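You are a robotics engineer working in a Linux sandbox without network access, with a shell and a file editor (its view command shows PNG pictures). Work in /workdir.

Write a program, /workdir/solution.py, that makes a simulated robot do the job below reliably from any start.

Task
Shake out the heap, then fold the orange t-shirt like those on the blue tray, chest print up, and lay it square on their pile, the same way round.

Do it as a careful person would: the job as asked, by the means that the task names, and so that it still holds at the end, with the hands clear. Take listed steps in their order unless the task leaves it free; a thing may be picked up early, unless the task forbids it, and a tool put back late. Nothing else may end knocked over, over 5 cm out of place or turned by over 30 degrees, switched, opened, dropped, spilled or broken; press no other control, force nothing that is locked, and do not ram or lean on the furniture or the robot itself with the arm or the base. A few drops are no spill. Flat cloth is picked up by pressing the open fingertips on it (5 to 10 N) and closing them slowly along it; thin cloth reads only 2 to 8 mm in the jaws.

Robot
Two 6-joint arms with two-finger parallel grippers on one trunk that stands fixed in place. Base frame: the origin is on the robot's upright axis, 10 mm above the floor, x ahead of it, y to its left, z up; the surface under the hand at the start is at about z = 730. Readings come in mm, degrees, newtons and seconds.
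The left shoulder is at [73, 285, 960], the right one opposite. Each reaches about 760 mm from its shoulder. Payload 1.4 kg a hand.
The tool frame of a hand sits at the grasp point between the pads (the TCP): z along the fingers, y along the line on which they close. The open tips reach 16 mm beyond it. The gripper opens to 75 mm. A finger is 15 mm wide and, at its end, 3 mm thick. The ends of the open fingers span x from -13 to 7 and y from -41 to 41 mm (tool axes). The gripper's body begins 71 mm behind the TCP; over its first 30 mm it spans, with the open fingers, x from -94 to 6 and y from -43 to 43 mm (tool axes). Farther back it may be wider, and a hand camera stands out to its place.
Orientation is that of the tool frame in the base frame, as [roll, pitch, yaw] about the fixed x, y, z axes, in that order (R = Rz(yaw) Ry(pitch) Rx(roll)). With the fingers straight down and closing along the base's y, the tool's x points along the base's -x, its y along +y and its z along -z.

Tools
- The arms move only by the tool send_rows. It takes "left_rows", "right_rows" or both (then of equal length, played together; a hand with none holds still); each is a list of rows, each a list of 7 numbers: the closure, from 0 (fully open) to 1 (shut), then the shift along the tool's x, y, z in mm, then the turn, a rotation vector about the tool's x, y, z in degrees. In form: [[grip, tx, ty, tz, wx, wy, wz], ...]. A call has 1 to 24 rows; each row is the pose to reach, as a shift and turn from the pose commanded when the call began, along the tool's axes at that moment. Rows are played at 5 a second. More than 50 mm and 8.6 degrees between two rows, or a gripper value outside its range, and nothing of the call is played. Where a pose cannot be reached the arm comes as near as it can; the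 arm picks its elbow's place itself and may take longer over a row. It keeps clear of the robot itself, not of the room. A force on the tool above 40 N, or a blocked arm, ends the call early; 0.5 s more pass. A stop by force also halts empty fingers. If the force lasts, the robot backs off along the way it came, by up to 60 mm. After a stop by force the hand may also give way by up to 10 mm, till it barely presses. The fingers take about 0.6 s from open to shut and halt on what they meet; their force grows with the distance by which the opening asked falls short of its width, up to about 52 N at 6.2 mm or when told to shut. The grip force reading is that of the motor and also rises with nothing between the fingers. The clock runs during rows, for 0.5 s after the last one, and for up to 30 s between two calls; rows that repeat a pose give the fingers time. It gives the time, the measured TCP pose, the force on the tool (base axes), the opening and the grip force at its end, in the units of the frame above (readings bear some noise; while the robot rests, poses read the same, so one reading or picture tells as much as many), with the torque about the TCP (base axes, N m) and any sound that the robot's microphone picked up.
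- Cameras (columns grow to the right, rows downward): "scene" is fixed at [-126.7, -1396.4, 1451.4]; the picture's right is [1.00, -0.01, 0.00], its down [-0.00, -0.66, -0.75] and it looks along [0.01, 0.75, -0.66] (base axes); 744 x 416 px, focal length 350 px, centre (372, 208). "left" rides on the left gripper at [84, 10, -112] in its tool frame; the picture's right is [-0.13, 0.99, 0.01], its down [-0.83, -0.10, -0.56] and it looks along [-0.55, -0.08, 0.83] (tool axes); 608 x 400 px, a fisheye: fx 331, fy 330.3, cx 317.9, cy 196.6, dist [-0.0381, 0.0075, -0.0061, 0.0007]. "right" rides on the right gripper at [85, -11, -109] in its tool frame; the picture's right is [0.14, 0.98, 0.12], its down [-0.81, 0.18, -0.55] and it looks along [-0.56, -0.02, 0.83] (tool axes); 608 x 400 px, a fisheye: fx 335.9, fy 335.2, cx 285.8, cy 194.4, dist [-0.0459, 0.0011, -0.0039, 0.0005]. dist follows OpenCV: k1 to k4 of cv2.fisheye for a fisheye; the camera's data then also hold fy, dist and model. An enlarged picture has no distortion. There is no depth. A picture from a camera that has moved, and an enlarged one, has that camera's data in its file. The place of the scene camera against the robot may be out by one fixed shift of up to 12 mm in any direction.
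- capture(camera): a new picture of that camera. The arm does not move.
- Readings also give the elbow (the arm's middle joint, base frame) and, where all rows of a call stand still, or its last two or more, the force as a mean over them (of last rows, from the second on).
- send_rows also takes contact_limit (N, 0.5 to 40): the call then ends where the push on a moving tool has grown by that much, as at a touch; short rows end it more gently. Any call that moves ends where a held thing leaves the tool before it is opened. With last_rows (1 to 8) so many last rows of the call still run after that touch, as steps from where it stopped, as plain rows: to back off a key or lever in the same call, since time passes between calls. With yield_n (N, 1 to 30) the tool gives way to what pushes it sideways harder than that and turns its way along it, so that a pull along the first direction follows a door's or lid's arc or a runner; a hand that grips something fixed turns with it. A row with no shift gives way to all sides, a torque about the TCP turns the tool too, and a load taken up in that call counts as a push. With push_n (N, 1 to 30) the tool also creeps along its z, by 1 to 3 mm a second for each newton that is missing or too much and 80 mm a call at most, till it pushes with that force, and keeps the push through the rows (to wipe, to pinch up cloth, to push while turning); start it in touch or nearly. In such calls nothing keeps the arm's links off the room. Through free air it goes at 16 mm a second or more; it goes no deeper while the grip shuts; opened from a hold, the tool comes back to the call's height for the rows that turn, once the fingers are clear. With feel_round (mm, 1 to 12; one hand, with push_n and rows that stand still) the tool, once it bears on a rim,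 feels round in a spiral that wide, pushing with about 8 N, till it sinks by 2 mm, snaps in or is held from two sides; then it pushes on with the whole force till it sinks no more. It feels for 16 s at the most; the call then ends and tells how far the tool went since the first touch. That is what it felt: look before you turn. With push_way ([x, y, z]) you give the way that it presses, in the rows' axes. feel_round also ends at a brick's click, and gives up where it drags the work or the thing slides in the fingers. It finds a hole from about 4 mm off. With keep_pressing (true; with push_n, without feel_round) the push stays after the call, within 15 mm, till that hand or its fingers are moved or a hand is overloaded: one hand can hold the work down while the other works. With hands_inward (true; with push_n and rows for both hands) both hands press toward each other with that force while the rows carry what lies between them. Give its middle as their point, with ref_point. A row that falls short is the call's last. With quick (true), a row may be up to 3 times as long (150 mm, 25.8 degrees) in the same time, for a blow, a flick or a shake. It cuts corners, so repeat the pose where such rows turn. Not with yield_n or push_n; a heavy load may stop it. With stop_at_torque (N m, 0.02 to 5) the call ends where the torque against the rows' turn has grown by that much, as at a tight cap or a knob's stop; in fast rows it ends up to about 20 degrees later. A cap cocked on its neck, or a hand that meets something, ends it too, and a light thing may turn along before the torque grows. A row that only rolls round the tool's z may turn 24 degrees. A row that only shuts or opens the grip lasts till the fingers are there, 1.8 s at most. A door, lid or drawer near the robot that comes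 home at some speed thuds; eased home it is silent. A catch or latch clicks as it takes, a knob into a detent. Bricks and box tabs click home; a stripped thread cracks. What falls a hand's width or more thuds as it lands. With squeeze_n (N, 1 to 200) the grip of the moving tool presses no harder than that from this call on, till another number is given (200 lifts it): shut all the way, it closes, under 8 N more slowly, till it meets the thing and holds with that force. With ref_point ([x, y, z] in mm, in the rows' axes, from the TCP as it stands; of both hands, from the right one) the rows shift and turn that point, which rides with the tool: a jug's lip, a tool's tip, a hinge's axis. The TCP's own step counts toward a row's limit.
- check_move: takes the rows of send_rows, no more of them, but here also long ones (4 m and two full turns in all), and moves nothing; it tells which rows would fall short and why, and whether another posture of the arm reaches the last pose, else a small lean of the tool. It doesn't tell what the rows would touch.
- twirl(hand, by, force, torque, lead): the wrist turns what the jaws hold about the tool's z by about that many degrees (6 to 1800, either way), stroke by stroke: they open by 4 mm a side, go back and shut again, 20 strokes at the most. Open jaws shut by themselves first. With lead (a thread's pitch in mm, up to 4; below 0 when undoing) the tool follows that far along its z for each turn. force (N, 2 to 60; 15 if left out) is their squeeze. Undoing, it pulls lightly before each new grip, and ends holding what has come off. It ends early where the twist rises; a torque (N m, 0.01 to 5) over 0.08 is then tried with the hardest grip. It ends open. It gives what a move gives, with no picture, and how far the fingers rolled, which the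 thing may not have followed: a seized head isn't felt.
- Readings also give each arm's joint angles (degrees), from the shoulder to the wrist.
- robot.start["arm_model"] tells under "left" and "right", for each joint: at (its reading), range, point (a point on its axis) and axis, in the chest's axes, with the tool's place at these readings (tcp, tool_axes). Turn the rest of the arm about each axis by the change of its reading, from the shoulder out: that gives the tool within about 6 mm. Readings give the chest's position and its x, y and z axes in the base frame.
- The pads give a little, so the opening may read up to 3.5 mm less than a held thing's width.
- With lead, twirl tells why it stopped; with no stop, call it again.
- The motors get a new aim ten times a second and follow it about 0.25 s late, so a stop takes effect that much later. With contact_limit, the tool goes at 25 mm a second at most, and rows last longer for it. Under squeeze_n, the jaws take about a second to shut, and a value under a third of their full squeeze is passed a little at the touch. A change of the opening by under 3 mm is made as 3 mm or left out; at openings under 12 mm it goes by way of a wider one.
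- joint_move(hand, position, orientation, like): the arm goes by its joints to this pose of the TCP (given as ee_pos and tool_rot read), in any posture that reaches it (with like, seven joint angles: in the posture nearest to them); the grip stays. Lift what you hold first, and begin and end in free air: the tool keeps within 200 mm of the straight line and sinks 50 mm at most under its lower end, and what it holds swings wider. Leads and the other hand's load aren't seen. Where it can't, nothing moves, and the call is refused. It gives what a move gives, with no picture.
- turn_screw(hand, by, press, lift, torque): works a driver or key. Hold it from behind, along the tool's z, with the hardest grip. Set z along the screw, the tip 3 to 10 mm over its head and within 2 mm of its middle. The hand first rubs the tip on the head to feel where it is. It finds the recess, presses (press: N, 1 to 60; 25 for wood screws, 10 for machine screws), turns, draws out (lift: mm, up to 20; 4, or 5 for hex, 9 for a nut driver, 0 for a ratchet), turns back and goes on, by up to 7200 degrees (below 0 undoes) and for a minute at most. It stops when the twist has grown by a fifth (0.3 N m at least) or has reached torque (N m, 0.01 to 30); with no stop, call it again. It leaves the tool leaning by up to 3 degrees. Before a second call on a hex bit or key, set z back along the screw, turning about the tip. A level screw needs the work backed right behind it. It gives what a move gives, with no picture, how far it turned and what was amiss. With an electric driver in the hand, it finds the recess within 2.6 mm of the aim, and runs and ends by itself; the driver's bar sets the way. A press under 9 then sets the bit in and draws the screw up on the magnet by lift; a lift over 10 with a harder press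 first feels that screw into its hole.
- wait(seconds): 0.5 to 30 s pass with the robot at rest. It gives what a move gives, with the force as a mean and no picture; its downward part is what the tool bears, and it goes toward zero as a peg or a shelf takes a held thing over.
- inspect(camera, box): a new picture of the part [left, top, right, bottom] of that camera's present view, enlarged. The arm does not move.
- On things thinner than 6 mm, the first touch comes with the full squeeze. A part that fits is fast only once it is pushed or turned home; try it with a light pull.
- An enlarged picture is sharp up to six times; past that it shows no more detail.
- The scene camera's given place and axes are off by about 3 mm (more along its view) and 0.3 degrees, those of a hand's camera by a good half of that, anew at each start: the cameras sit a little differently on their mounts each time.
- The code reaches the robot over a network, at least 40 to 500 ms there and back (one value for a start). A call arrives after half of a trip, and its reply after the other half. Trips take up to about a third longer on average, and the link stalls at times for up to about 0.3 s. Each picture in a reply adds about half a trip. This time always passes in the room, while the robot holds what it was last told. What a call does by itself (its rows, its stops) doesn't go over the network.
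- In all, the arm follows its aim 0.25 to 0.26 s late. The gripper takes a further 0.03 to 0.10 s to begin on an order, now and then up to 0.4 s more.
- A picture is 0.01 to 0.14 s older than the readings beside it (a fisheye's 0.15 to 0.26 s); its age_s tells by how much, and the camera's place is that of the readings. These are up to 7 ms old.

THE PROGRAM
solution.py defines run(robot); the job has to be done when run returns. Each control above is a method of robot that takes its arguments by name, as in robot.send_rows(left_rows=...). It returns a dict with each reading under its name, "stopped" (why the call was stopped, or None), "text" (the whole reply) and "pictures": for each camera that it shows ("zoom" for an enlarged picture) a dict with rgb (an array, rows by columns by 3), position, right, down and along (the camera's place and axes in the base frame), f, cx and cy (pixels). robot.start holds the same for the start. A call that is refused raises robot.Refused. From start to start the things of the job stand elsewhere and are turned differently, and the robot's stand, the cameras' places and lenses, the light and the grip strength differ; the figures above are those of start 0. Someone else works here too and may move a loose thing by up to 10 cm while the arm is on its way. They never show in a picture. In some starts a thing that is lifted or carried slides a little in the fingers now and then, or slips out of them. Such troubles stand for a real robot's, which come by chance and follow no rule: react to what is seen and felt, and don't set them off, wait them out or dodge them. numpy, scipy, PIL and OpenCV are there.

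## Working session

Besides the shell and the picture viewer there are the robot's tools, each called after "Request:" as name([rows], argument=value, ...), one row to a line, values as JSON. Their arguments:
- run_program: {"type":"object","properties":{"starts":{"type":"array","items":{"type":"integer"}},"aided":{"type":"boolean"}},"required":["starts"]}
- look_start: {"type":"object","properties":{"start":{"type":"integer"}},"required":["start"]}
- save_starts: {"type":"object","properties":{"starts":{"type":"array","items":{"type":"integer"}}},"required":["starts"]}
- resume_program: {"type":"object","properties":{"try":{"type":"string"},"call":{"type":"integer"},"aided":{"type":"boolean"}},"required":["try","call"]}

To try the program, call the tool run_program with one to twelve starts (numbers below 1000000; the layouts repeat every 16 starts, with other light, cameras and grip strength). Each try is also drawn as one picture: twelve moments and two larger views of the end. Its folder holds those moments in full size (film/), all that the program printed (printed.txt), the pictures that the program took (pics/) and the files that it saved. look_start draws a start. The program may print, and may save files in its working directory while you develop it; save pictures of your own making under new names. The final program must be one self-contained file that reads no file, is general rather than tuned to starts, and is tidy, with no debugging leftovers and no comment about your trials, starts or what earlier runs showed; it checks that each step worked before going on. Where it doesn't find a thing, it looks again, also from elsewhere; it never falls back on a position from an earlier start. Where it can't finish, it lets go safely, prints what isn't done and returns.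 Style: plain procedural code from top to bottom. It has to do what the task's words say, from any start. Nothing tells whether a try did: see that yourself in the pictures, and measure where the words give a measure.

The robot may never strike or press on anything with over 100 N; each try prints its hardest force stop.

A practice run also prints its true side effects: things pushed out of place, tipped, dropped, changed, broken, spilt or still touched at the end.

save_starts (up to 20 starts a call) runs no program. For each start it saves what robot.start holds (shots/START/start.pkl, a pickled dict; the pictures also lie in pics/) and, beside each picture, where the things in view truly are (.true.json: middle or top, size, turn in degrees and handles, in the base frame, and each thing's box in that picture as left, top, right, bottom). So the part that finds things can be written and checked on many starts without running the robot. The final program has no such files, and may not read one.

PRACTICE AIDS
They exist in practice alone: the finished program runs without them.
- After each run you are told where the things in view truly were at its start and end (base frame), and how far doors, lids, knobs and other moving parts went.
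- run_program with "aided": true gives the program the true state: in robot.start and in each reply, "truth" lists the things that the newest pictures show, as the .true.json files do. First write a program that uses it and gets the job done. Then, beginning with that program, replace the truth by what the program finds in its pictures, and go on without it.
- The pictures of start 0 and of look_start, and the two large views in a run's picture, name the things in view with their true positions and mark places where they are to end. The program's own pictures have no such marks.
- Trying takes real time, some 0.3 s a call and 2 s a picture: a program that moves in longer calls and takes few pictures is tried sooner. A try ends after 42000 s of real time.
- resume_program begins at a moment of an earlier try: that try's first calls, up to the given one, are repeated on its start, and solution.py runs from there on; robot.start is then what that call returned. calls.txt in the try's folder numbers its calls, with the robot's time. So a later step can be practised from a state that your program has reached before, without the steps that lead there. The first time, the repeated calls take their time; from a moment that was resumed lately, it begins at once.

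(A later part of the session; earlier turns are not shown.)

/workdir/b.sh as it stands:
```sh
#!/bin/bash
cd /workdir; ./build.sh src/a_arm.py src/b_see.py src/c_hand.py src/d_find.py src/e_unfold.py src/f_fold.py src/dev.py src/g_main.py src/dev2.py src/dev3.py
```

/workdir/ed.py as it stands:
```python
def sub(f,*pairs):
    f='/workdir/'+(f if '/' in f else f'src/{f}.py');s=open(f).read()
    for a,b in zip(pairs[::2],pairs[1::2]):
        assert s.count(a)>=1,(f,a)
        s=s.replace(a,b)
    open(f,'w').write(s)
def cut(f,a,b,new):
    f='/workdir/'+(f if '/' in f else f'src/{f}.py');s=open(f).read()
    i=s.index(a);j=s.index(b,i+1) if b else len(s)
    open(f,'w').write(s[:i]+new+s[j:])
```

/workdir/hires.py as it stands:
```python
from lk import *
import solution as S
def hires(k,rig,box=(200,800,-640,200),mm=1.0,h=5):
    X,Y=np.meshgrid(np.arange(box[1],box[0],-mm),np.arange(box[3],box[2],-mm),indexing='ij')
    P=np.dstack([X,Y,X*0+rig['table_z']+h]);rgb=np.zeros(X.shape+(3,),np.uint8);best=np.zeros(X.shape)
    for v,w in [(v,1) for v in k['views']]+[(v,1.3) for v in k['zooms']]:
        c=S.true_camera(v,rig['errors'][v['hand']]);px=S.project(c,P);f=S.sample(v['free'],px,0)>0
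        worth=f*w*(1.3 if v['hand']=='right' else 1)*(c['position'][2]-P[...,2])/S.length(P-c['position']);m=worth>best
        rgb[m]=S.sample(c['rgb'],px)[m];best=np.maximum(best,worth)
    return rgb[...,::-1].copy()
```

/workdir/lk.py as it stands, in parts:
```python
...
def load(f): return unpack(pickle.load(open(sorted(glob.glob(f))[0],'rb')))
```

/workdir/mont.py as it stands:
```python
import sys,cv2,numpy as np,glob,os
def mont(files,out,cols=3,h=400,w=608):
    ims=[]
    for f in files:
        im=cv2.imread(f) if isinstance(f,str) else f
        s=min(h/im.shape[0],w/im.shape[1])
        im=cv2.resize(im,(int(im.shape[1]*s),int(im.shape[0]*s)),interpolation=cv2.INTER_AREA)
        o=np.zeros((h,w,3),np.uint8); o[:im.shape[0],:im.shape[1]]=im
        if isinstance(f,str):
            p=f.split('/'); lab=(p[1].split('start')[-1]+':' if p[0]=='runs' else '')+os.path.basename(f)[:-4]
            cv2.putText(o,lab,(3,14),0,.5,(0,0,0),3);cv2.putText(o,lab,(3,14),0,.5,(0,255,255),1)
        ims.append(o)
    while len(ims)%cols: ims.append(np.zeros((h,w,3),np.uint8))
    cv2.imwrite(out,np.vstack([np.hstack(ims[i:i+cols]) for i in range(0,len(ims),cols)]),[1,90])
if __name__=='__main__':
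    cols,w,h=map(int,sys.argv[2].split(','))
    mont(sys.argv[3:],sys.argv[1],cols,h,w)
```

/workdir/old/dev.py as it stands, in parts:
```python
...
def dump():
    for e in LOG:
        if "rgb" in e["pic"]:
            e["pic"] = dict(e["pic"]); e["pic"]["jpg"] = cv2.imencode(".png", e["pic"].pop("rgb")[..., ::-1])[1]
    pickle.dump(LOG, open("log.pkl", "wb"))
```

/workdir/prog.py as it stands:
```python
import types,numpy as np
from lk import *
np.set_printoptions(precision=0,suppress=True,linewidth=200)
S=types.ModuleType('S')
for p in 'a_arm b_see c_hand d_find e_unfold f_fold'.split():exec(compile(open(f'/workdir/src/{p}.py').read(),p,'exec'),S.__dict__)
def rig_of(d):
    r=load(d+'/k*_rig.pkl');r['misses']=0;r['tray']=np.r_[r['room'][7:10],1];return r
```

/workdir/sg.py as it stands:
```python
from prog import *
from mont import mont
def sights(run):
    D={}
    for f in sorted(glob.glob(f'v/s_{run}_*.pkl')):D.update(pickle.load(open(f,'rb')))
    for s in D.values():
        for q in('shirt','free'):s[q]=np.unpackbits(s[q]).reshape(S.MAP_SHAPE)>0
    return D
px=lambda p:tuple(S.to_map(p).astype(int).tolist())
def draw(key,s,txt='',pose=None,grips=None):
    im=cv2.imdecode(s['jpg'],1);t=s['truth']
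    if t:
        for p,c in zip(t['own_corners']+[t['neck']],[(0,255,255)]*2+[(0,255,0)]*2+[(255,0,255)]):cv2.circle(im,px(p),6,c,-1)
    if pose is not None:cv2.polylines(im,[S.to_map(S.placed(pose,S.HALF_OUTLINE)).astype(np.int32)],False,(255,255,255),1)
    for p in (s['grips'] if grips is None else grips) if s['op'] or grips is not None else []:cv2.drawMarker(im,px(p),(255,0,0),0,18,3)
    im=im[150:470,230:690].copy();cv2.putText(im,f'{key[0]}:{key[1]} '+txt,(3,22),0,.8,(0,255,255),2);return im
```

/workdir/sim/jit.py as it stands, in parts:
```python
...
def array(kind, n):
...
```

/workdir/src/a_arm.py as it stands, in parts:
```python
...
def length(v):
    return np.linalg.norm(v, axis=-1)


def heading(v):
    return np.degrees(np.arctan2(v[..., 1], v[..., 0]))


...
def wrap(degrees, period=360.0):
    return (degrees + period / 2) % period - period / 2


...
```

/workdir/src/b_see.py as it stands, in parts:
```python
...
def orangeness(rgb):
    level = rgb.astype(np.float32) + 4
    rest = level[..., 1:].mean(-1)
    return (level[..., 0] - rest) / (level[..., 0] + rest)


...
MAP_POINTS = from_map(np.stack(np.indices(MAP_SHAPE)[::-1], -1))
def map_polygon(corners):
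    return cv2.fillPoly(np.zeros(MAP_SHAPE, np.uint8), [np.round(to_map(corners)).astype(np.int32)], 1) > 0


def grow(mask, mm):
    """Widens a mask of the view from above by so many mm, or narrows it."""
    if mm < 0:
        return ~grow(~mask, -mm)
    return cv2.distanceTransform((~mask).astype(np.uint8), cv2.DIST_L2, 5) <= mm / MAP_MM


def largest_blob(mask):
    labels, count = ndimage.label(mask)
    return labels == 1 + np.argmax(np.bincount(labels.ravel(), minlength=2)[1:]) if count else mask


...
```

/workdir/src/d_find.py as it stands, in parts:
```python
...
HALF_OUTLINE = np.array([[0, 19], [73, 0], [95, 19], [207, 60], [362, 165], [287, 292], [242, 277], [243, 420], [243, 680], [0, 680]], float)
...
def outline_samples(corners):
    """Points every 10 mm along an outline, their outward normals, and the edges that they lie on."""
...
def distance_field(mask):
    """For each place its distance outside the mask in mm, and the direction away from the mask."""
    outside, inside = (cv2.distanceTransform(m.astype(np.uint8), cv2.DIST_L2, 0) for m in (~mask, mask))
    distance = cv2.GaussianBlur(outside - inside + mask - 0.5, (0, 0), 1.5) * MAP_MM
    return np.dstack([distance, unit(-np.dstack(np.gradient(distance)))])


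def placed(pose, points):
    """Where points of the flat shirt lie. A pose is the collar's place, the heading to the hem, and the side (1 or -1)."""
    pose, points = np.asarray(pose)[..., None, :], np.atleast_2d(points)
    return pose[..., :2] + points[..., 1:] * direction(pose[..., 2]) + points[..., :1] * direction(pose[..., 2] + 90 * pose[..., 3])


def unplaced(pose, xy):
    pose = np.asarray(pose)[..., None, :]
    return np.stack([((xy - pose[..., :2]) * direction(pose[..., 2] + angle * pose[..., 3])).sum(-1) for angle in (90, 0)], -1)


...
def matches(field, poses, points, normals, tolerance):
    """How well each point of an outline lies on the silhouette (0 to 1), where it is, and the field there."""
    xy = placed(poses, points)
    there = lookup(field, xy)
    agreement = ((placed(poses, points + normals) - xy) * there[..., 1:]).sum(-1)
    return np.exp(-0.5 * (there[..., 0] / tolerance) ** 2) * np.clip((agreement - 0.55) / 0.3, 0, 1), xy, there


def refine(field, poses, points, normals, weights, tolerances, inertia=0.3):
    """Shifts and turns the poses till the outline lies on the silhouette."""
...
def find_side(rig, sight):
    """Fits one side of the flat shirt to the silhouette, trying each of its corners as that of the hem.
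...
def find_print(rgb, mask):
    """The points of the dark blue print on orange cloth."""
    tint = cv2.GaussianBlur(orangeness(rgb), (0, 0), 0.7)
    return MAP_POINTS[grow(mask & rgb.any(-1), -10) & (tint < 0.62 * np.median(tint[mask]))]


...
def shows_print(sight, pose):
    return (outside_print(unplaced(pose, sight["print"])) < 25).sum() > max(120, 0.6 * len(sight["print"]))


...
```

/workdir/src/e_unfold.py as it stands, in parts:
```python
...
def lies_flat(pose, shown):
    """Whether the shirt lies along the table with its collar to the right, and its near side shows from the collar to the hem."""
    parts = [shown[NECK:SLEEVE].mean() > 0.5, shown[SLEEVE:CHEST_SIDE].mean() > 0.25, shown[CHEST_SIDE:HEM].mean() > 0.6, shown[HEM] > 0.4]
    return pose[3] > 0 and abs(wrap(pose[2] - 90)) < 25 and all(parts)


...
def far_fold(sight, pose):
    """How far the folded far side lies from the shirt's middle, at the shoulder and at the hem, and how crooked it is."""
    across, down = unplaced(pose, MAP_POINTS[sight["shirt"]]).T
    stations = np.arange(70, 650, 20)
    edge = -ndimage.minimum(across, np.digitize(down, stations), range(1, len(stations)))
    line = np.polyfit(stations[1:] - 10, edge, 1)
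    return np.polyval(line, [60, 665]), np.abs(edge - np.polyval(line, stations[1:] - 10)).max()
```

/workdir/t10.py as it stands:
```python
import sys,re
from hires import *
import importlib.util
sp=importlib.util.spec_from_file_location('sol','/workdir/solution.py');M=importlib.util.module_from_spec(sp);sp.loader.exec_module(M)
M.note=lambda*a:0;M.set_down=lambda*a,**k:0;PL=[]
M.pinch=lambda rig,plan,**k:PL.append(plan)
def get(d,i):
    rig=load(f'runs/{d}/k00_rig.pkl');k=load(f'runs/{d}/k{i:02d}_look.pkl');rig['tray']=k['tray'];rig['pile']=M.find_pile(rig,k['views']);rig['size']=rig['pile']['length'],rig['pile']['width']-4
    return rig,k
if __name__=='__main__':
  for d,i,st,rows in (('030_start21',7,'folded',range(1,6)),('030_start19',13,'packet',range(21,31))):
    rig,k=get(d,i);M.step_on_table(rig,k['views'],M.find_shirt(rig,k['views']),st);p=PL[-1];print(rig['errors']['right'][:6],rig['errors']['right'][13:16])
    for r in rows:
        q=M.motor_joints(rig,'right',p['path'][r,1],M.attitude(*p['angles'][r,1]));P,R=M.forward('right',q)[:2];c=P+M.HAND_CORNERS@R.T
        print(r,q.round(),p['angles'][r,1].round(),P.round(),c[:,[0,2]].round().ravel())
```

```bash
cd /workdir && export OMP_NUM_THREADS=1 && cp -r src old/src_ctx11 && grep -n "def orangeness" -A5 src/b_see.py && cat > t19.py <<'E'
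from t10 import *
import pickle
from scipy import ndimage
from mont import mont
R=pickle.load(open('v/lay.pkl','rb'))
def un(x):return cv2.imdecode(x[0],-1),np.unpackbits(x[1]).reshape(M.MAP_SHAPE)>0
def fp(rgb,mask,k):
    tint=cv2.GaussianBlur(M.orangeness(rgb),(0,0),0.7);red=cv2.GaussianBlur(rgb[...,0]*1.,(0,0),.7)
    return M.MAP_POINTS[M.grow(mask&rgb.any(-1),-10)&(tint<0.62*np.median(tint[mask]))&(red<k*np.median(red[mask]))]
for r in R:
  o=r['d']
  for a in r['after']:
    rgb,cloth=un(a['h']);st=M.largest_blob(M.grow(M.grow(cloth&M.grow(M.map_polygon(a['corners']),100),-4),4))
    for k in(9,1,.9):
        L=M.unplaced(a['pose'],fp(rgb,st,k));z=M.length((L-[0,165])/[140,50])<1;o+=' %4d/%-4d'%(z.sum(),(~z).sum())
    o+='|'
  print(o)
E
python t19.py
```

```text
33:def orangeness(rgb):
34-    level = rgb.astype(np.float32) + 4
35-    rest = level[..., 1:].mean(-1)
36-    return (level[..., 0] - rest) / (level[..., 0] + rest)
37-
38-
030_start16  894/0     894/0     877/0   |  880/0     880/0     879/0   |
030_start18  968/0     968/0     968/0   |  965/0     965/0     965/0   |
030_start20  999/0     999/0     999/0   | 1042/0    1042/0    1042/0   |
030_start23  932/0     932/0     930/0   |  951/0     945/0     934/0   |
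030_start25 1090/0    1090/0    1082/0   | 1142/0    1142/0    1142/0   |
030_start28  882/0     882/0     882/0   |  876/0     876/0     854/0   |
030_start29  919/0     919/0     919/0   |  999/0     999/0     999/0   |
031_start24  963/8     963/0     963/0   |  981/30    981/0     981/0   |
031_start26  928/0     928/0     928/0   |  926/0     926/0     926/0   |
031_start27  908/0     908/0     904/0   |  880/0     880/0     873/0   |
031_start33  857/0     857/0     857/0   |  880/0     880/0     880/0   |
031_start35  895/0     895/0     895/0   |  925/0     925/0     925/0   |
031_start37  874/0     874/0     872/0   |  955/0     955/0     954/0   |
031_start38  813/253   813/0     813/0   |  757/865   753/0     753/0   |
031_start39  844/0     844/0     844/0   |  895/0     895/0     893/0   |
031_start45  881/0     881/0     881/0   |  779/0     779/0     779/0   |
031_start47  801/0     801/0     801/0   |  826/0     826/0     826/0   |
```

```bash
cd /workdir && export OMP_NUM_THREADS=1 && cat > t20.py <<'E'
from sg import *
R={r['key']:r for r in pickle.load(open('v/w2.pkl','rb'))}
for run in('030','031'):
    D=sights(run);last=None
    for key,s in D.items():
        if key[0]!=last:print('\n',run,key[0],end=': ')
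        last=key[0];r=R.get((run,*key));op={'shake_with_one_hand':'1','shake_with_both_hands':'2','lift_and_stretch':'2'}.get(s['op'],'')
        print(s['state'][0].upper() if s['state']=='folded' else s['state'][0] if s['state']!='strip' else 't',end='')
        if r:print(('^' if r['up'] else '_')+'%d'%r['r']+('' if min(r['a'],r['b'])>.6 else '?'),end='')
        print(end=' ')
E
python t20.py
```

```text
 030 16: h b b s b s s F s F t t p p 
 030 17: h b b s b s s s s s b s b s b b 
 030 18: h b s b s b s b s s F s F t t p p 
 030 19: h b b s b s s F t t p p p l 
 030 20: h b b s s s s F t t p p 
 030 21: h b b s s s F F h b s s F b s b b b 
 030 22: h b s b s b s b b b s b b b 
 030 23: h b b s b b b s b s s s F t t p p 
 030 25: h b b s b b s b s s s F t t p p p 
 030 28: h b s s s b s b s s s s F t t p p 
 030 29: h b s s b s b s b s s F t t p p p 
 030 31: h b b s s F s s s s b s s F t t 
 031 24: h b s b s b s b s s b s b s s s s F t t p p 
 031 26: h b b s b s s s s s b s b b s b s s s F t t p p 
 031 27: h b b b s b s b b b s b b s b s s F t t p p 
 031 32: h b b s b s s b s s s s s s s s s s b s s s s F s s s s s b s s s s s s b b b s b s s b s b s b s s s s s s F s s s b s s s 
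 031 30: h b b s b s b s b s b s h b b s b s s b b s b s b s s s s s s F s s b s s s s b s s s F s F b s s s s s s s s s s b s s b s b s 
 031 39: h b b s s F t t p p 
 031 33: h b b s b s s s F s F t t p p 
 031 35: h b b s b s s s s F t t p p 
 031 37: h b b b s b s s s s s s s s s s b s b s b s s s s F t t p p 
 031 38: h b s b s b s s s F s F s s s s b s s s s F t t p p 
 031 45: h b s b s b s b s s s s F s F s s s b s s s s F t t p p p 
 031 47: h b s s s b s b s s F t t p p 
```

```bash
cd /workdir && export OMP_NUM_THREADS=1 && python -c "
import pickle
print([r['key'] for r in pickle.load(open('v/w2.pkl','rb'))][-2:])
" && sed -i 's/R.get((run,\*key))/R.get((run,*key)) or R.get((int(run),*key))/' t20.py && python t20.py | sed 's/ t .*//'
```

```text
[('31', 47, 10), ('31', 47, 11)]

 030 16: h b b s b s s F s F
 030 17: h b b s b s s s s s b s b s b b 
 030 18: h b s b s b s b s s F s F
 030 19: h b b s b s s F
 030 20: h b b s s s s F
 030 21: h b b s s s F F h b s s F b s b b b 
 030 22: h b s b s b s b b b s b b b 
 030 23: h b b s b b b s b s s s F
 030 25: h b b s b b s b s s s F
 030 28: h b s s s b s b s s s s F
 030 29: h b s s b s b s b s s F
 030 31: h b b s s F s s s s b s s F
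 031 24: h b s b s b s b s s b s b s s s s F
 031 26: h b b s b s s s s s b s b b s b s s s F
 031 27: h b b b s b s b b b s b b s b s s F
 031 32: h b b s b s s b s s s s s s s s s s b s s s s F s s s s s b s s s s s s b b b s b s s b s b s b s s s s s s F s s s b s s s 
 031 30: h b b s b s b s b s b s h b b s b s s b b s b s b s s s s s s F s s b s s s s b s s s F s F b s s s s s s s s s s b s s b s b s 
 031 39: h b b s s F
 031 33: h b b s b s s s F s F
 031 35: h b b s b s s s s F
 031 37: h b b b s b s s s s s s s s s s b s b s b s s s s F
 031 38: h b s b s b s s s F s F s s s s b s s s s F
 031 45: h b s b s b s b s s s s F s F s s s b s s s s F
 031 47: h b s s s b s b s s F
```

```bash
cd /workdir && export OMP_NUM_THREADS=1 && sed -i 's/R.get((run,\*key)) or R.get((int(run),\*key))/R.get((run[1:],*key))/' t20.py && python t20.py | sed 's/ t .*//'
```

```text
 030 16: h b b s b s s^-25 F_-16 s^-8 F_0
 030 17: h b b s b s s s_97 s s b s b s b b 
 030 18: h b s b s b s b s s^-29 F_20 s^-20 F_-1
 030 19: h b b s b s s^13 F_-5
 030 20: h b b s s s_-12 s^1 F_-15
 030 21: h b b s s_0 s^0 F_3 F_2 h b s s^23 F_-35 b s b b b 
 030 22: h b s b s b s b b b s b b b 
 030 23: h b b s b b b s b s s_0 s^-3 F_21
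 030 25: h b b s b b s b s s_-2 s^-3 F_12
 030 28: h b s s s b s b s s^20? s_25 s^-6 F_8
 030 29: h b s_-11 s b s b s b s s^-20 F_-19
 030 31: h b b s s^33 F s^84 s s s b s s^12 F_21
 031 24: h b s b s b s b s s b s b s s^-49 s_-36 s^-27 F_-10
 031 26: h b b s b s s^67 s_66 s s_74? b s b b s b s s_-5 s^-3 F_0
 031 27: h b b b s b s b b b s b b s_-11? b s s^-1 F_0
 031 32: h b b s b s s b s s^27 s_-24 s^28 s_38 s^44 s_52 s^54 s_66 s^64 b s_21? s s_47 s^54 F_66 s^68 s_69 s^70 s_81 s^85 b s s s s_82 s s_96 b b b s b s_14? s b s b s b s_31? s s s^109? s s^59 F_56 s^55 s_53 s^56 b s s_18 s^42 
 031 30: h b b s b s b s b s b s h b b s b s s b b s b s b s s s_55 s^49 s_51 s^51 F_55 s s_79 b s s s s b s s s^53 F s^62 F_60 b s s s_54 s^52 s_47 s^59 s_64 s^66 s_78 s b s_29? s b s b s 
 031 39: h b b s s^35 F_32
 031 33: h b b s b s s_11 s^3 F_12 s^13 F_15
 031 35: h b b s b s s_-21 s_-11 s^-2 F_-1
 031 37: h b b b s b s s s_9 s^25 s_33 s^38 s_44 s^51 s_62 s^74 b s b s b s s s_20 s^-7 F_-3
 031 38: h b s b s b s s^4 s^-7 F_-5 s^-10 F_29 s^42 s^39 s^28 s^52 b s s^25 s^23 s^24 F_31
 031 45: h b s_-12 b s b s b s s s s_57 F s^59 F_65 s^68 s s^70? b s_51? s s_9 s^20 F_22
 031 47: h b s s s b s b s_-9 s^-11 F_4
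```

```bash
cd /workdir && export OMP_NUM_THREADS=1 && cat > w3.py <<'E'
from sg import *
from multiprocessing import Pool
COL=np.vstack([S.HALF_OUTLINE[2:0:-1]*[-1,1],S.HALF_OUTLINE[:4]]);HC=np.array([[243,520],[243,680],[80,680]],float)
def local(s,pose,corners):
    P,N,_=S.outline_samples(corners);w=np.ones(len(P))
    poses=[np.r_[S.placed(pose,[a,b])[0],pose[2:]] for a in range(-48,49,12) for b in(-20,0,20)]
    poses=S.refine(s['field'],poses,P,N,w,(20,14,10,8,6,6),inertia=.3)
    sc=S.matches(s['field'],poses,P,N,7)[0].mean(-1);return poses[sc.argmax()],sc.max()
def one(a):
    key,s=a;s['field']=S.distance_field(s['shirt']);t=s['truth']
    pose,sh=S.find_side(s['rig'],s)
    top,a=local(s,pose,COL);hem,b=local(s,pose,HC)
    H=S.unplaced(hem,np.array(t['own_corners'])[:2,:2]);i=H[:,0].argmax();z=t['own_corners'][i][2]-s['rig']['table_z']
    hm=S.placed(hem,[243,680])[0];h=S.heading(hm-top[:2])-S.heading(np.array([680.,243]));both=np.r_[top[:2],h,1]
    across,down=S.unplaced(both,S.MAP_POINTS[s['shirt']]).T
    side=[across[np.abs(down-d)<10].max(initial=0)-243 for d in(330,400,470,540)]
    return dict(key=key,up=S.shows_print(s,both),n=len(s['print']),a=a,b=b,r=(243-H[i,0])*(1 if z<7.5 else -1),neck=S.unplaced(both,np.array([t['neck'][:2]]))[0],dt=S.wrap(top[2]-h),dh=S.wrap(hem[2]-h),L=S.length(hm-top[:2])-722,side=np.array(side),flat=S.lies_flat(pose,sh),st=s['state'][0],top=top,hem=hem,both=both,pose=pose,sh=sh,area=s['shirt'].sum()*4,sleeve=((across>255)&(down<330)).sum()*4)
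if __name__=='__main__':
  J=[((run,*k),s) for run in('026','027','030','031') for k,s in sights(run).items() if s['state'] in('spread','folded') and s['truth']]
  with Pool(4) as p:R=p.map(one,J)
  pickle.dump(R,open('v/w3.pkl','wb'));print(len(R))
E
time python w3.py && python - <<'E'
import pickle,numpy as np
np.set_printoptions(precision=1,suppress=True,linewidth=200)
R=pickle.load(open('/workdir/v/w3.pkl','rb'))
new=lambda r:min(r['a'],r['b'])>.6 and r['pose'][3]>0 and abs(r['both'][2]-90)<25
print([[sum(new(r)==a and r['flat']==b for r in R) for a in(0,1)] for b in(0,1)])
for nm,G in(('both',[r for r in R if new(r) and r['flat']]),('newonly',[r for r in R if new(r) and not r['flat']])):
    print(nm)
    for k in('a','b','dt','dh','L','sleeve','r'):print(' ',k,np.percentile([r[k]*(100 if k in'ab' else 1) for r in G],[0,3,10,50,90,97,100]))
    print('  side',np.percentile([r['side'].min() for r in G],[0,3,10,50,90]),np.percentile([r['side'].max() for r in G],[50,90,97,100]),'neck',np.percentile([r['neck'][0] for r in G],[0,3,10,50,90,97,100]))
print([(r['key'],r['st'],round(r['a'],2),round(r['b'],2)) for r in R if r['flat'] and not new(r)])
E
```

```text
404
[[np.int64(205), np.int64(69)], [np.int64(3), np.int64(127)]]
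both
  a [60.8 69.2 83.4 93.5 97.8 98.5 99.2]
  b [67.1 78.7 84.5 96.2 98.8 99.1 99.4]
  dt [-5.6 -3.7 -1.6  1.8  3.9  5.1  9.5]
  dh [-11.5  -4.5  -2.4  -0.5   3.2   5.9   9.6]
  L [-52.3 -42.8 -32.  -14.3  -1.9   5.2  12.2]
  sleeve [  156.   5306.6  7878.4 12248.  14671.2 15933.3 30812. ]
  r [-36.6 -26.1 -16.2   1.8  57.3  66.6  82.9]
  side [-48.2 -38.3 -28.5  -4.7   3.5] [  0.7  10.3  24.  168.1] neck [-24.5 -13.8  -6.9   1.1  12.7  37.5 147.3]
newonly
  a [60.4 65.1 67.8 80.7 94.8 97.3 97.5]
  b [65.8 72.6 83.3 97.  99.1 99.4 99.6]
  dt [-13.6 -12.1  -7.3  -2.5   2.9   5.8   8.1]
  dh [-8.6 -7.  -4.   1.   4.8  8.9  9.3]
  L [-95.5 -89.4 -73.7 -36.6 -16.7  -0.5  18.8]
  sleeve [    0.      0.      0.   8840.  22387.2 28932.2 32192. ]
  r [-103.2  -62.7   -3.8   59.6   96.4  111.9  145.5]
  side [-52.6 -49.6 -46.3 -26.    1.5] [ -5.9 121.3 156.2 163.6] neck [-126.4  -45.4  -14.4   11.   124.7  147.4  152.9]
[(('031', 32, 6), 's', np.float64(0.55), np.float64(0.95)), (('031', 30, 38), 's', np.float64(0.48), np.float64(0.98)), (('031', 30, 57), 's', np.float64(0.6), np.float64(0.84))]
real	0m33.949s
user	1m2.963s
sys	0m2.338s
```

```bash
cd /workdir && export OMP_NUM_THREADS=1 && cat > w4.py <<'E'
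from sg import *
import sys
R=pickle.load(open('v/w3.pkl','rb'))
D={(run,*k):s for run in('026','027','030','031') for k,s in sights(run).items()}
new=lambda r:min(r['a'],r['b'])>.6 and r['pose'][3]>0 and abs(r['both'][2]-90)<25
G=[r for r in R if eval(sys.argv[1])];print(len(G))
ims=[]
for r in G[:35]:
    im=draw(r['key'][1:],D[r['key']],'%s r%d n%d'%(r['st'],r['r'],r['neck'][0]),r['both'],[])
    cv2.putText(im,'%s a%d L%d dt%d s%d,%d sl%d'%(r['key'][0][1:],r['a']*100,r['L'],r['dt'],r['side'].min(),r['side'].max(),r['sleeve']/1000),(3,312),0,.75,(0,255,0),2);ims.append(im)
mont(ims,'v/m.jpg',6,222,320)
E
python w4.py "new(r) and (r['up'] or r['st']=='f') and (not r['flat'] or abs(r['neck'][0])>25)"
```

```text
31
```

View /workdir/v/m.jpg

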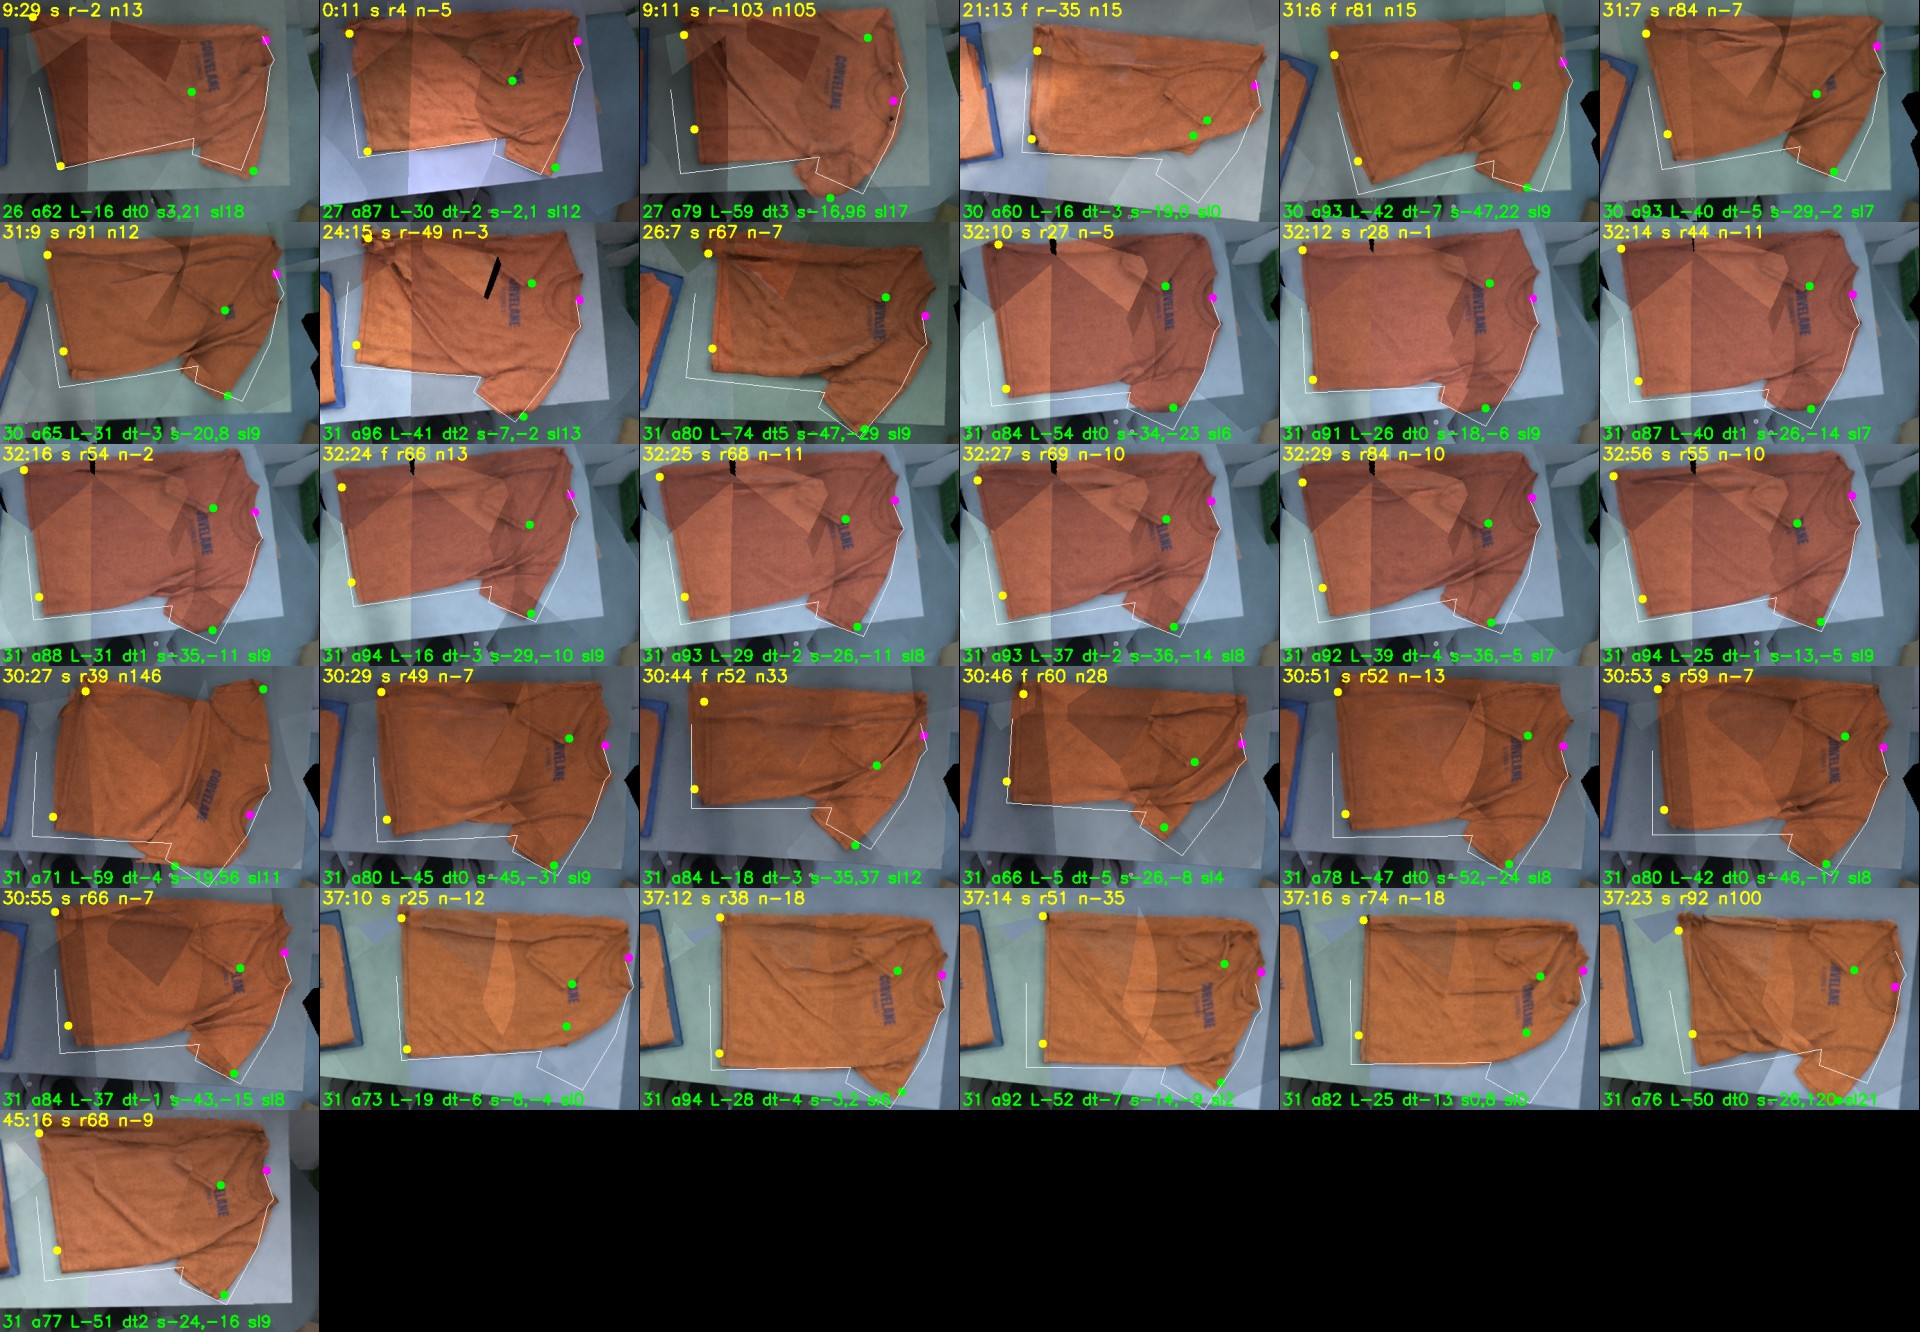

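```bash
cd /workdir && export OMP_NUM_THREADS=1 && cat > w5.py <<'E'
from sg import *
R=pickle.load(open('v/w3.pkl','rb'))
D={(run,*k):s for run in('026','027','030','031') for k,s in sights(run).items()}
for r in R:
    if r['st']=='f' and r['key'][0]>'027':
        k=r['key'];s=D[k];nx=D.get((k[0],k[1],k[2]+1),{}).get('state','')
        try:far,cr=S.far_fold(s,r['both']);far0,_=S.far_fold(s,r['pose'])
        except Exception:continue
        print(*k,'r%d a%d b%d L%d dt%d dh%d'%(r['r'],r['a']*100,r['b']*100,r['L'],r['dt'],r['dh']),r['side'].astype(int),'sl%d n%d'%(r['sleeve']/1000,r['neck'][0]),'far %d,%d (%d,%d) cr%d'%(*far,*far0,cr),'flat'*r['flat'],nx)
E
python w5.py
```

```text
030 16 8 r-16 a97 b99 L4 dt1 dh0 [-4 -4 -1  1] sl14 n2 far 129,155 (133,153) cr6 flat spread
030 16 10 r0 a98 b99 L7 dt1 dh0 [0 1 1 3] sl14 n5 far 133,140 (133,144) cr7 flat strip
030 18 11 r21 a95 b80 L-12 dt3 dh1 [ 9 11  9  0] sl15 n1 far 121,97 (141,94) cr4 flat spread
030 18 13 r-1 a97 b97 L-4 dt0 dh1 [-7 -7 -7 -3] sl13 n4 far 133,127 (129,122) cr2 flat strip
030 19 8 r-5 a96 b96 L-1 dt1 dh-1 [0 2 5 4] sl14 n0 far 124,130 (128,133) cr3 flat strip
030 20 8 r-15 a98 b86 L-4 dt2 dh-2 [10 11 13 10] sl14 n4 far 129,117 (137,127) cr2 flat strip
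030 21 7 r3 a97 b98 L-1 dt2 dh0 [-1  0  0  1] sl13 n5 far 132,128 (137,127) cr3 flat folded
030 21 8 r2 a97 b98 L-3 dt2 dh0 [0 0 0 0] sl13 n5 far 133,126 (136,125) cr4 flat heap
030 21 13 r-35 a60 b72 L-16 dt-3 dh-1 [-19  -7  -2   0] sl0 n15 far 101,130 (62,139) cr3  bunch
030 23 13 r21 a96 b98 L-2 dt1 dh-1 [ 9 10  7  4] sl14 n6 far 122,128 (132,130) cr3 flat strip
030 25 12 r12 a97 b98 L0 dt1 dh-1 [-1 -2  1  2] sl14 n0 far 136,123 (141,123) cr4 flat strip
030 28 13 r8 a95 b94 L-3 dt1 dh2 [-1 -4 -2 -4] sl14 n8 far 122,141 (128,134) cr3 flat strip
030 29 12 r-19 a92 b74 L-10 dt4 dh-1 [ 6 10 11  6] sl15 n3 far 134,113 (150,116) cr4 flat strip
030 31 6 r81 a93 b92 L-42 dt-7 dh9 [ 22 -47 -42 -27] sl9 n15 far 134,254 (49,243) cr2  spread
030 31 14 r21 a96 b95 L-6 dt1 dh1 [ 2  0  0 -5] sl13 n6 far 129,124 (136,118) cr8 flat strip
031 24 18 r-10 a96 b88 L-10 dt1 dh0 [ -7 -15  -7  -4] sl14 n4 far 133,136 (134,127) cr4 flat strip
031 26 20 r0 a96 b98 L-4 dt2 dh-1 [0 2 1 1] sl13 n6 far 135,127 (136,130) cr4 flat strip
031 27 18 r-1 a95 b98 L-7 dt3 dh0 [-1  0  0  0] sl14 n2 far 128,136 (132,135) cr7 flat strip
031 32 24 r66 a94 b97 L-16 dt-3 dh2 [-29 -22 -16 -10] sl9 n13 far 132,144 (85,141) cr7  spread
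031 32 55 r56 a91 b96 L-26 dt-3 dh6 [-34 -40 -30 -19] sl9 n6 far 123,149 (59,138) cr6 flat spread
031 30 32 r55 a88 b91 L-19 dt2 dh2 [-21 -24 -14 -10] sl9 n8 far 84,115 (69,101) cr3 flat spread
031 30 44 r52 a84 b88 L-18 dt-3 dh6 [ 37 -35 -29 -17] sl12 n33 far 86,130 (32,118) cr3 flat spread
031 30 46 r60 a66 b92 L-5 dt-5 dh2 [-24 -26 -16  -8] sl4 n28 far 110,116 (68,113) cr3  bunch
031 39 6 r32 a97 b90 L-2 dt-1 dh-1 [-2  2 -1  4] sl12 n10 far 137,136 (134,138) cr4 flat strip
031 33 9 r12 a97 b94 L-7 dt1 dh0 [-1  0 -5  0] sl13 n12 far 119,116 (120,113) cr3 flat spread
031 33 11 r16 a98 b89 L-6 dt1 dh-3 [0 0 7 7] sl12 n13 far 124,114 (122,119) cr3 flat strip
031 35 10 r-1 a98 b99 L-2 dt2 dh-1 [-1  0  1  0] sl14 n2 far 131,141 (134,141) cr4 flat strip
031 37 26 r-3 a96 b99 L0 dt2 dh0 [0 0 1 1] sl14 n3 far 124,126 (129,126) cr7 flat strip
031 38 10 r-5 a97 b97 L-3 dt2 dh-2 [ 5 11 12  5] sl14 n7 far 121,99 (129,106) cr4 flat spread
031 38 12 r30 a97 b97 L-7 dt0 dh0 [-1  0  0  0] sl12 n13 far 124,107 (125,105) cr2 flat spread
031 38 22 r31 a98 b97 L-8 dt0 dh0 [-3  4  2 -4] sl12 n13 far 130,130 (128,129) cr3 flat strip
031 45 13 r63 a80 b97 L-26 dt-5 dh6 [-46 -35 -29 -22] sl7 n6 far 129,137 (47,132) cr3 flat spread
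031 45 15 r65 a86 b96 L-42 dt-3 dh4 [-48 -41 -28 -24] sl5 n-7 far 143,136 (65,124) cr7 flat spread
031 45 24 r24 a87 b96 L-35 dt0 dh1 [-27 -20 -17 -16] sl7 n-20 far 155,143 (118,132) cr2 flat strip
031 47 11 r4 a97 b97 L-4 dt3 dh-2 [5 4 3 2] sl15 n2 far 142,139 (153,139) cr3 flat strip
```

```bash
cd /workdir && export OMP_NUM_THREADS=1 && cat > e1.py <<'E'
from ed import *
sub('d_find','''    tint = cv2.GaussianBlur(orangeness(rgb), (0, 0), 0.7)
    return MAP_POINTS[grow(mask & rgb.any(-1), -10) & (tint < 0.62 * np.median(tint[mask]))]''','''    tint, red = (cv2.GaussianBlur(layer, (0, 0), 0.7) for layer in (orangeness(rgb), rgb[..., 0] * 1.0))
    return MAP_POINTS[grow(mask & rgb.any(-1), -10) & (tint < 0.62 * np.median(tint[mask])) & (red < np.median(red[mask]))]''')
E
python e1.py; ./b.sh; cat > t18.py <<'E'
from t10 import *
import pickle
R=pickle.load(open('v/lay.pkl','rb'))[1:]
u=lambda p,q:M.unplaced(p,np.atleast_2d(q)[:,:2])
def un(x):return cv2.imdecode(x[0],-1),np.unpackbits(x[1]).reshape(M.MAP_SHAPE)>0
X=[];N=[]
for r in R:
  for a in r['after']:
    P=a['pose'];t=a['T']['orange t-shirt']
    rgb,cloth=un(a[54]);st=M.largest_blob(M.grow(M.grow(cloth&M.grow(M.map_polygon(a['corners']),100),-4),4))
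    ac,dn=M.unplaced(P,M.MAP_POINTS[st]).T
    L=M.unplaced(P,M.find_print(rgb,st));L0=r['pile']['print'];L0=L0[M.length((L0-[0,168])/[110,40])<1]
    sl=np.degrees(np.polyfit(*L.T,1)[0]-np.polyfit(*L0.T,1)[0])
    c=u(P,t['corners']);c=np.array(sorted(c,key=lambda p:(p[1]>170,p[0]>0)));n=u(P,t['neck'])[0]
    X.append([n[0],c[:2,0].mean(),ac[dn<150].min()+ac[dn<150].max(),L.mean(0)[0]-L0.mean(0)[0],sl,ac.min()+ac.max()]);N.append(r['d'])
X=np.array(X)
for n,x in zip(N[::2],X.reshape(-1,12)):print(n,x.round(1))
for y in(0,1):
  for cols in([2],[5],[3,4],[2,4],[5,4],[2,3,4]):
    A=np.c_[X[:,cols],np.ones(len(X))];b=np.linalg.lstsq(A,X[:,y],rcond=None)[0];print(y,cols,b.round(2).tolist(),(A@b-X[:,y]).std().round(1))
E
python t18.py
```

```text
030_start18 [23.3 22.  21.6 29.3  3.2 21.6 22.3 21.  20.3 28.4  3.2 20.3]
030_start20 [ 7.8  8.7 12.6 24.2  2.1 12.6  3.   6.3  9.4 25.3 -1.   9.4]
030_start23 [ 8.2 -2.6 -2.1 24.3  4.  -2.1  6.1 -4.6 -2.9 23.6  3.5 -2.9]
030_start25 [  4.4  -6.1 -12.7  13.5   2.4 -12.7   5.7 -11.4 -13.4  12.9   3.2 -13.4]
030_start28 [ 0.8 -3.5 19.9  7.5  1.5 19.9  0.7 -3.6 19.9  8.4  1.3 19.9]
030_start29 [ -0.7   0.2  -6.8   4.5   0.5  -7.7  -5.7  -4.6 -13.4   1.3   0.7 -12.7]
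031_start24 [ -9.6 -10.6  -4.3  -9.4   0.6  -4.3 -13.  -10.5  -8.3  -4.8   2.2  -8.3]
031_start26 [-17.5  -8.4 -15.5  -4.2   0.6 -15.5 -19.1 -10.2 -18.7  -2.4   0.5 -18.7]
031_start27 [-35.4 -32.3 -27.5 -13.2  -1.9 -27.5 -47.8 -39.7 -35.2 -23.4  -1.9 -35.2]
031_start33 [-37.1 -26.1 -13.1   3.2  -4.1 -13.1 -42.5 -30.5 -18.7  -2.6  -4.3 -18.7]
031_start35 [ -4.8  -9.9  -7.4  -3.9   3.   -7.4  -8.5 -18.1 -14.8  -5.1   2.2 -14.8]
031_start37 [-36.2 -30.5 -16.3 -12.8  -7.6 -16.3 -52.6 -41.4 -24.8 -25.   -7.4 -24.8]
031_start38 [-59.6 -52.  -29.6 -14.6  -9.8 -29.6 -81.6 -61.4 -36.7 -39.6  -5.1 -36.7]
031_start39 [-42.2 -32.6 -29.8  -5.3  -3.1 -29.8 -57.4 -44.6 -40.1 -26.5  -1.5 -41.1]
031_start45 [-30.4 -36.4 -21.6   6.3  -2.9 -21.6 -41.7 -47.8 -27.8  -5.2   0.8 -27.8]
031_start47 [-22.4 -14.9 -17.7 -18.1  -1.7 -17.7 -30.2 -20.9 -22.4 -13.9   0.1 -22.4]
0 [2] [1.28, -4.02] 13.2
0 [5] [1.28, -4.01] 13.2
0 [3, 4] [0.89, 3.19, -17.01] 9.0
0 [2, 4] [0.87, 3.52, -7.03] 8.6
0 [5, 4] [0.87, 3.52, -7.02] 8.6
0 [2, 3, 4] [0.54, 0.49, 2.91, -10.95] 7.2
1 [2] [1.05, -5.06] 9.8
1 [5] [1.04, -5.06] 9.8
1 [3, 4] [0.7, 2.1, -15.91] 10.0
1 [2, 4] [0.81, 2.04, -6.8] 7.8
1 [5, 4] [0.8, 2.04, -6.8] 7.8
1 [2, 3, 4] [0.66, 0.23, 1.75, -8.6] 7.5
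```

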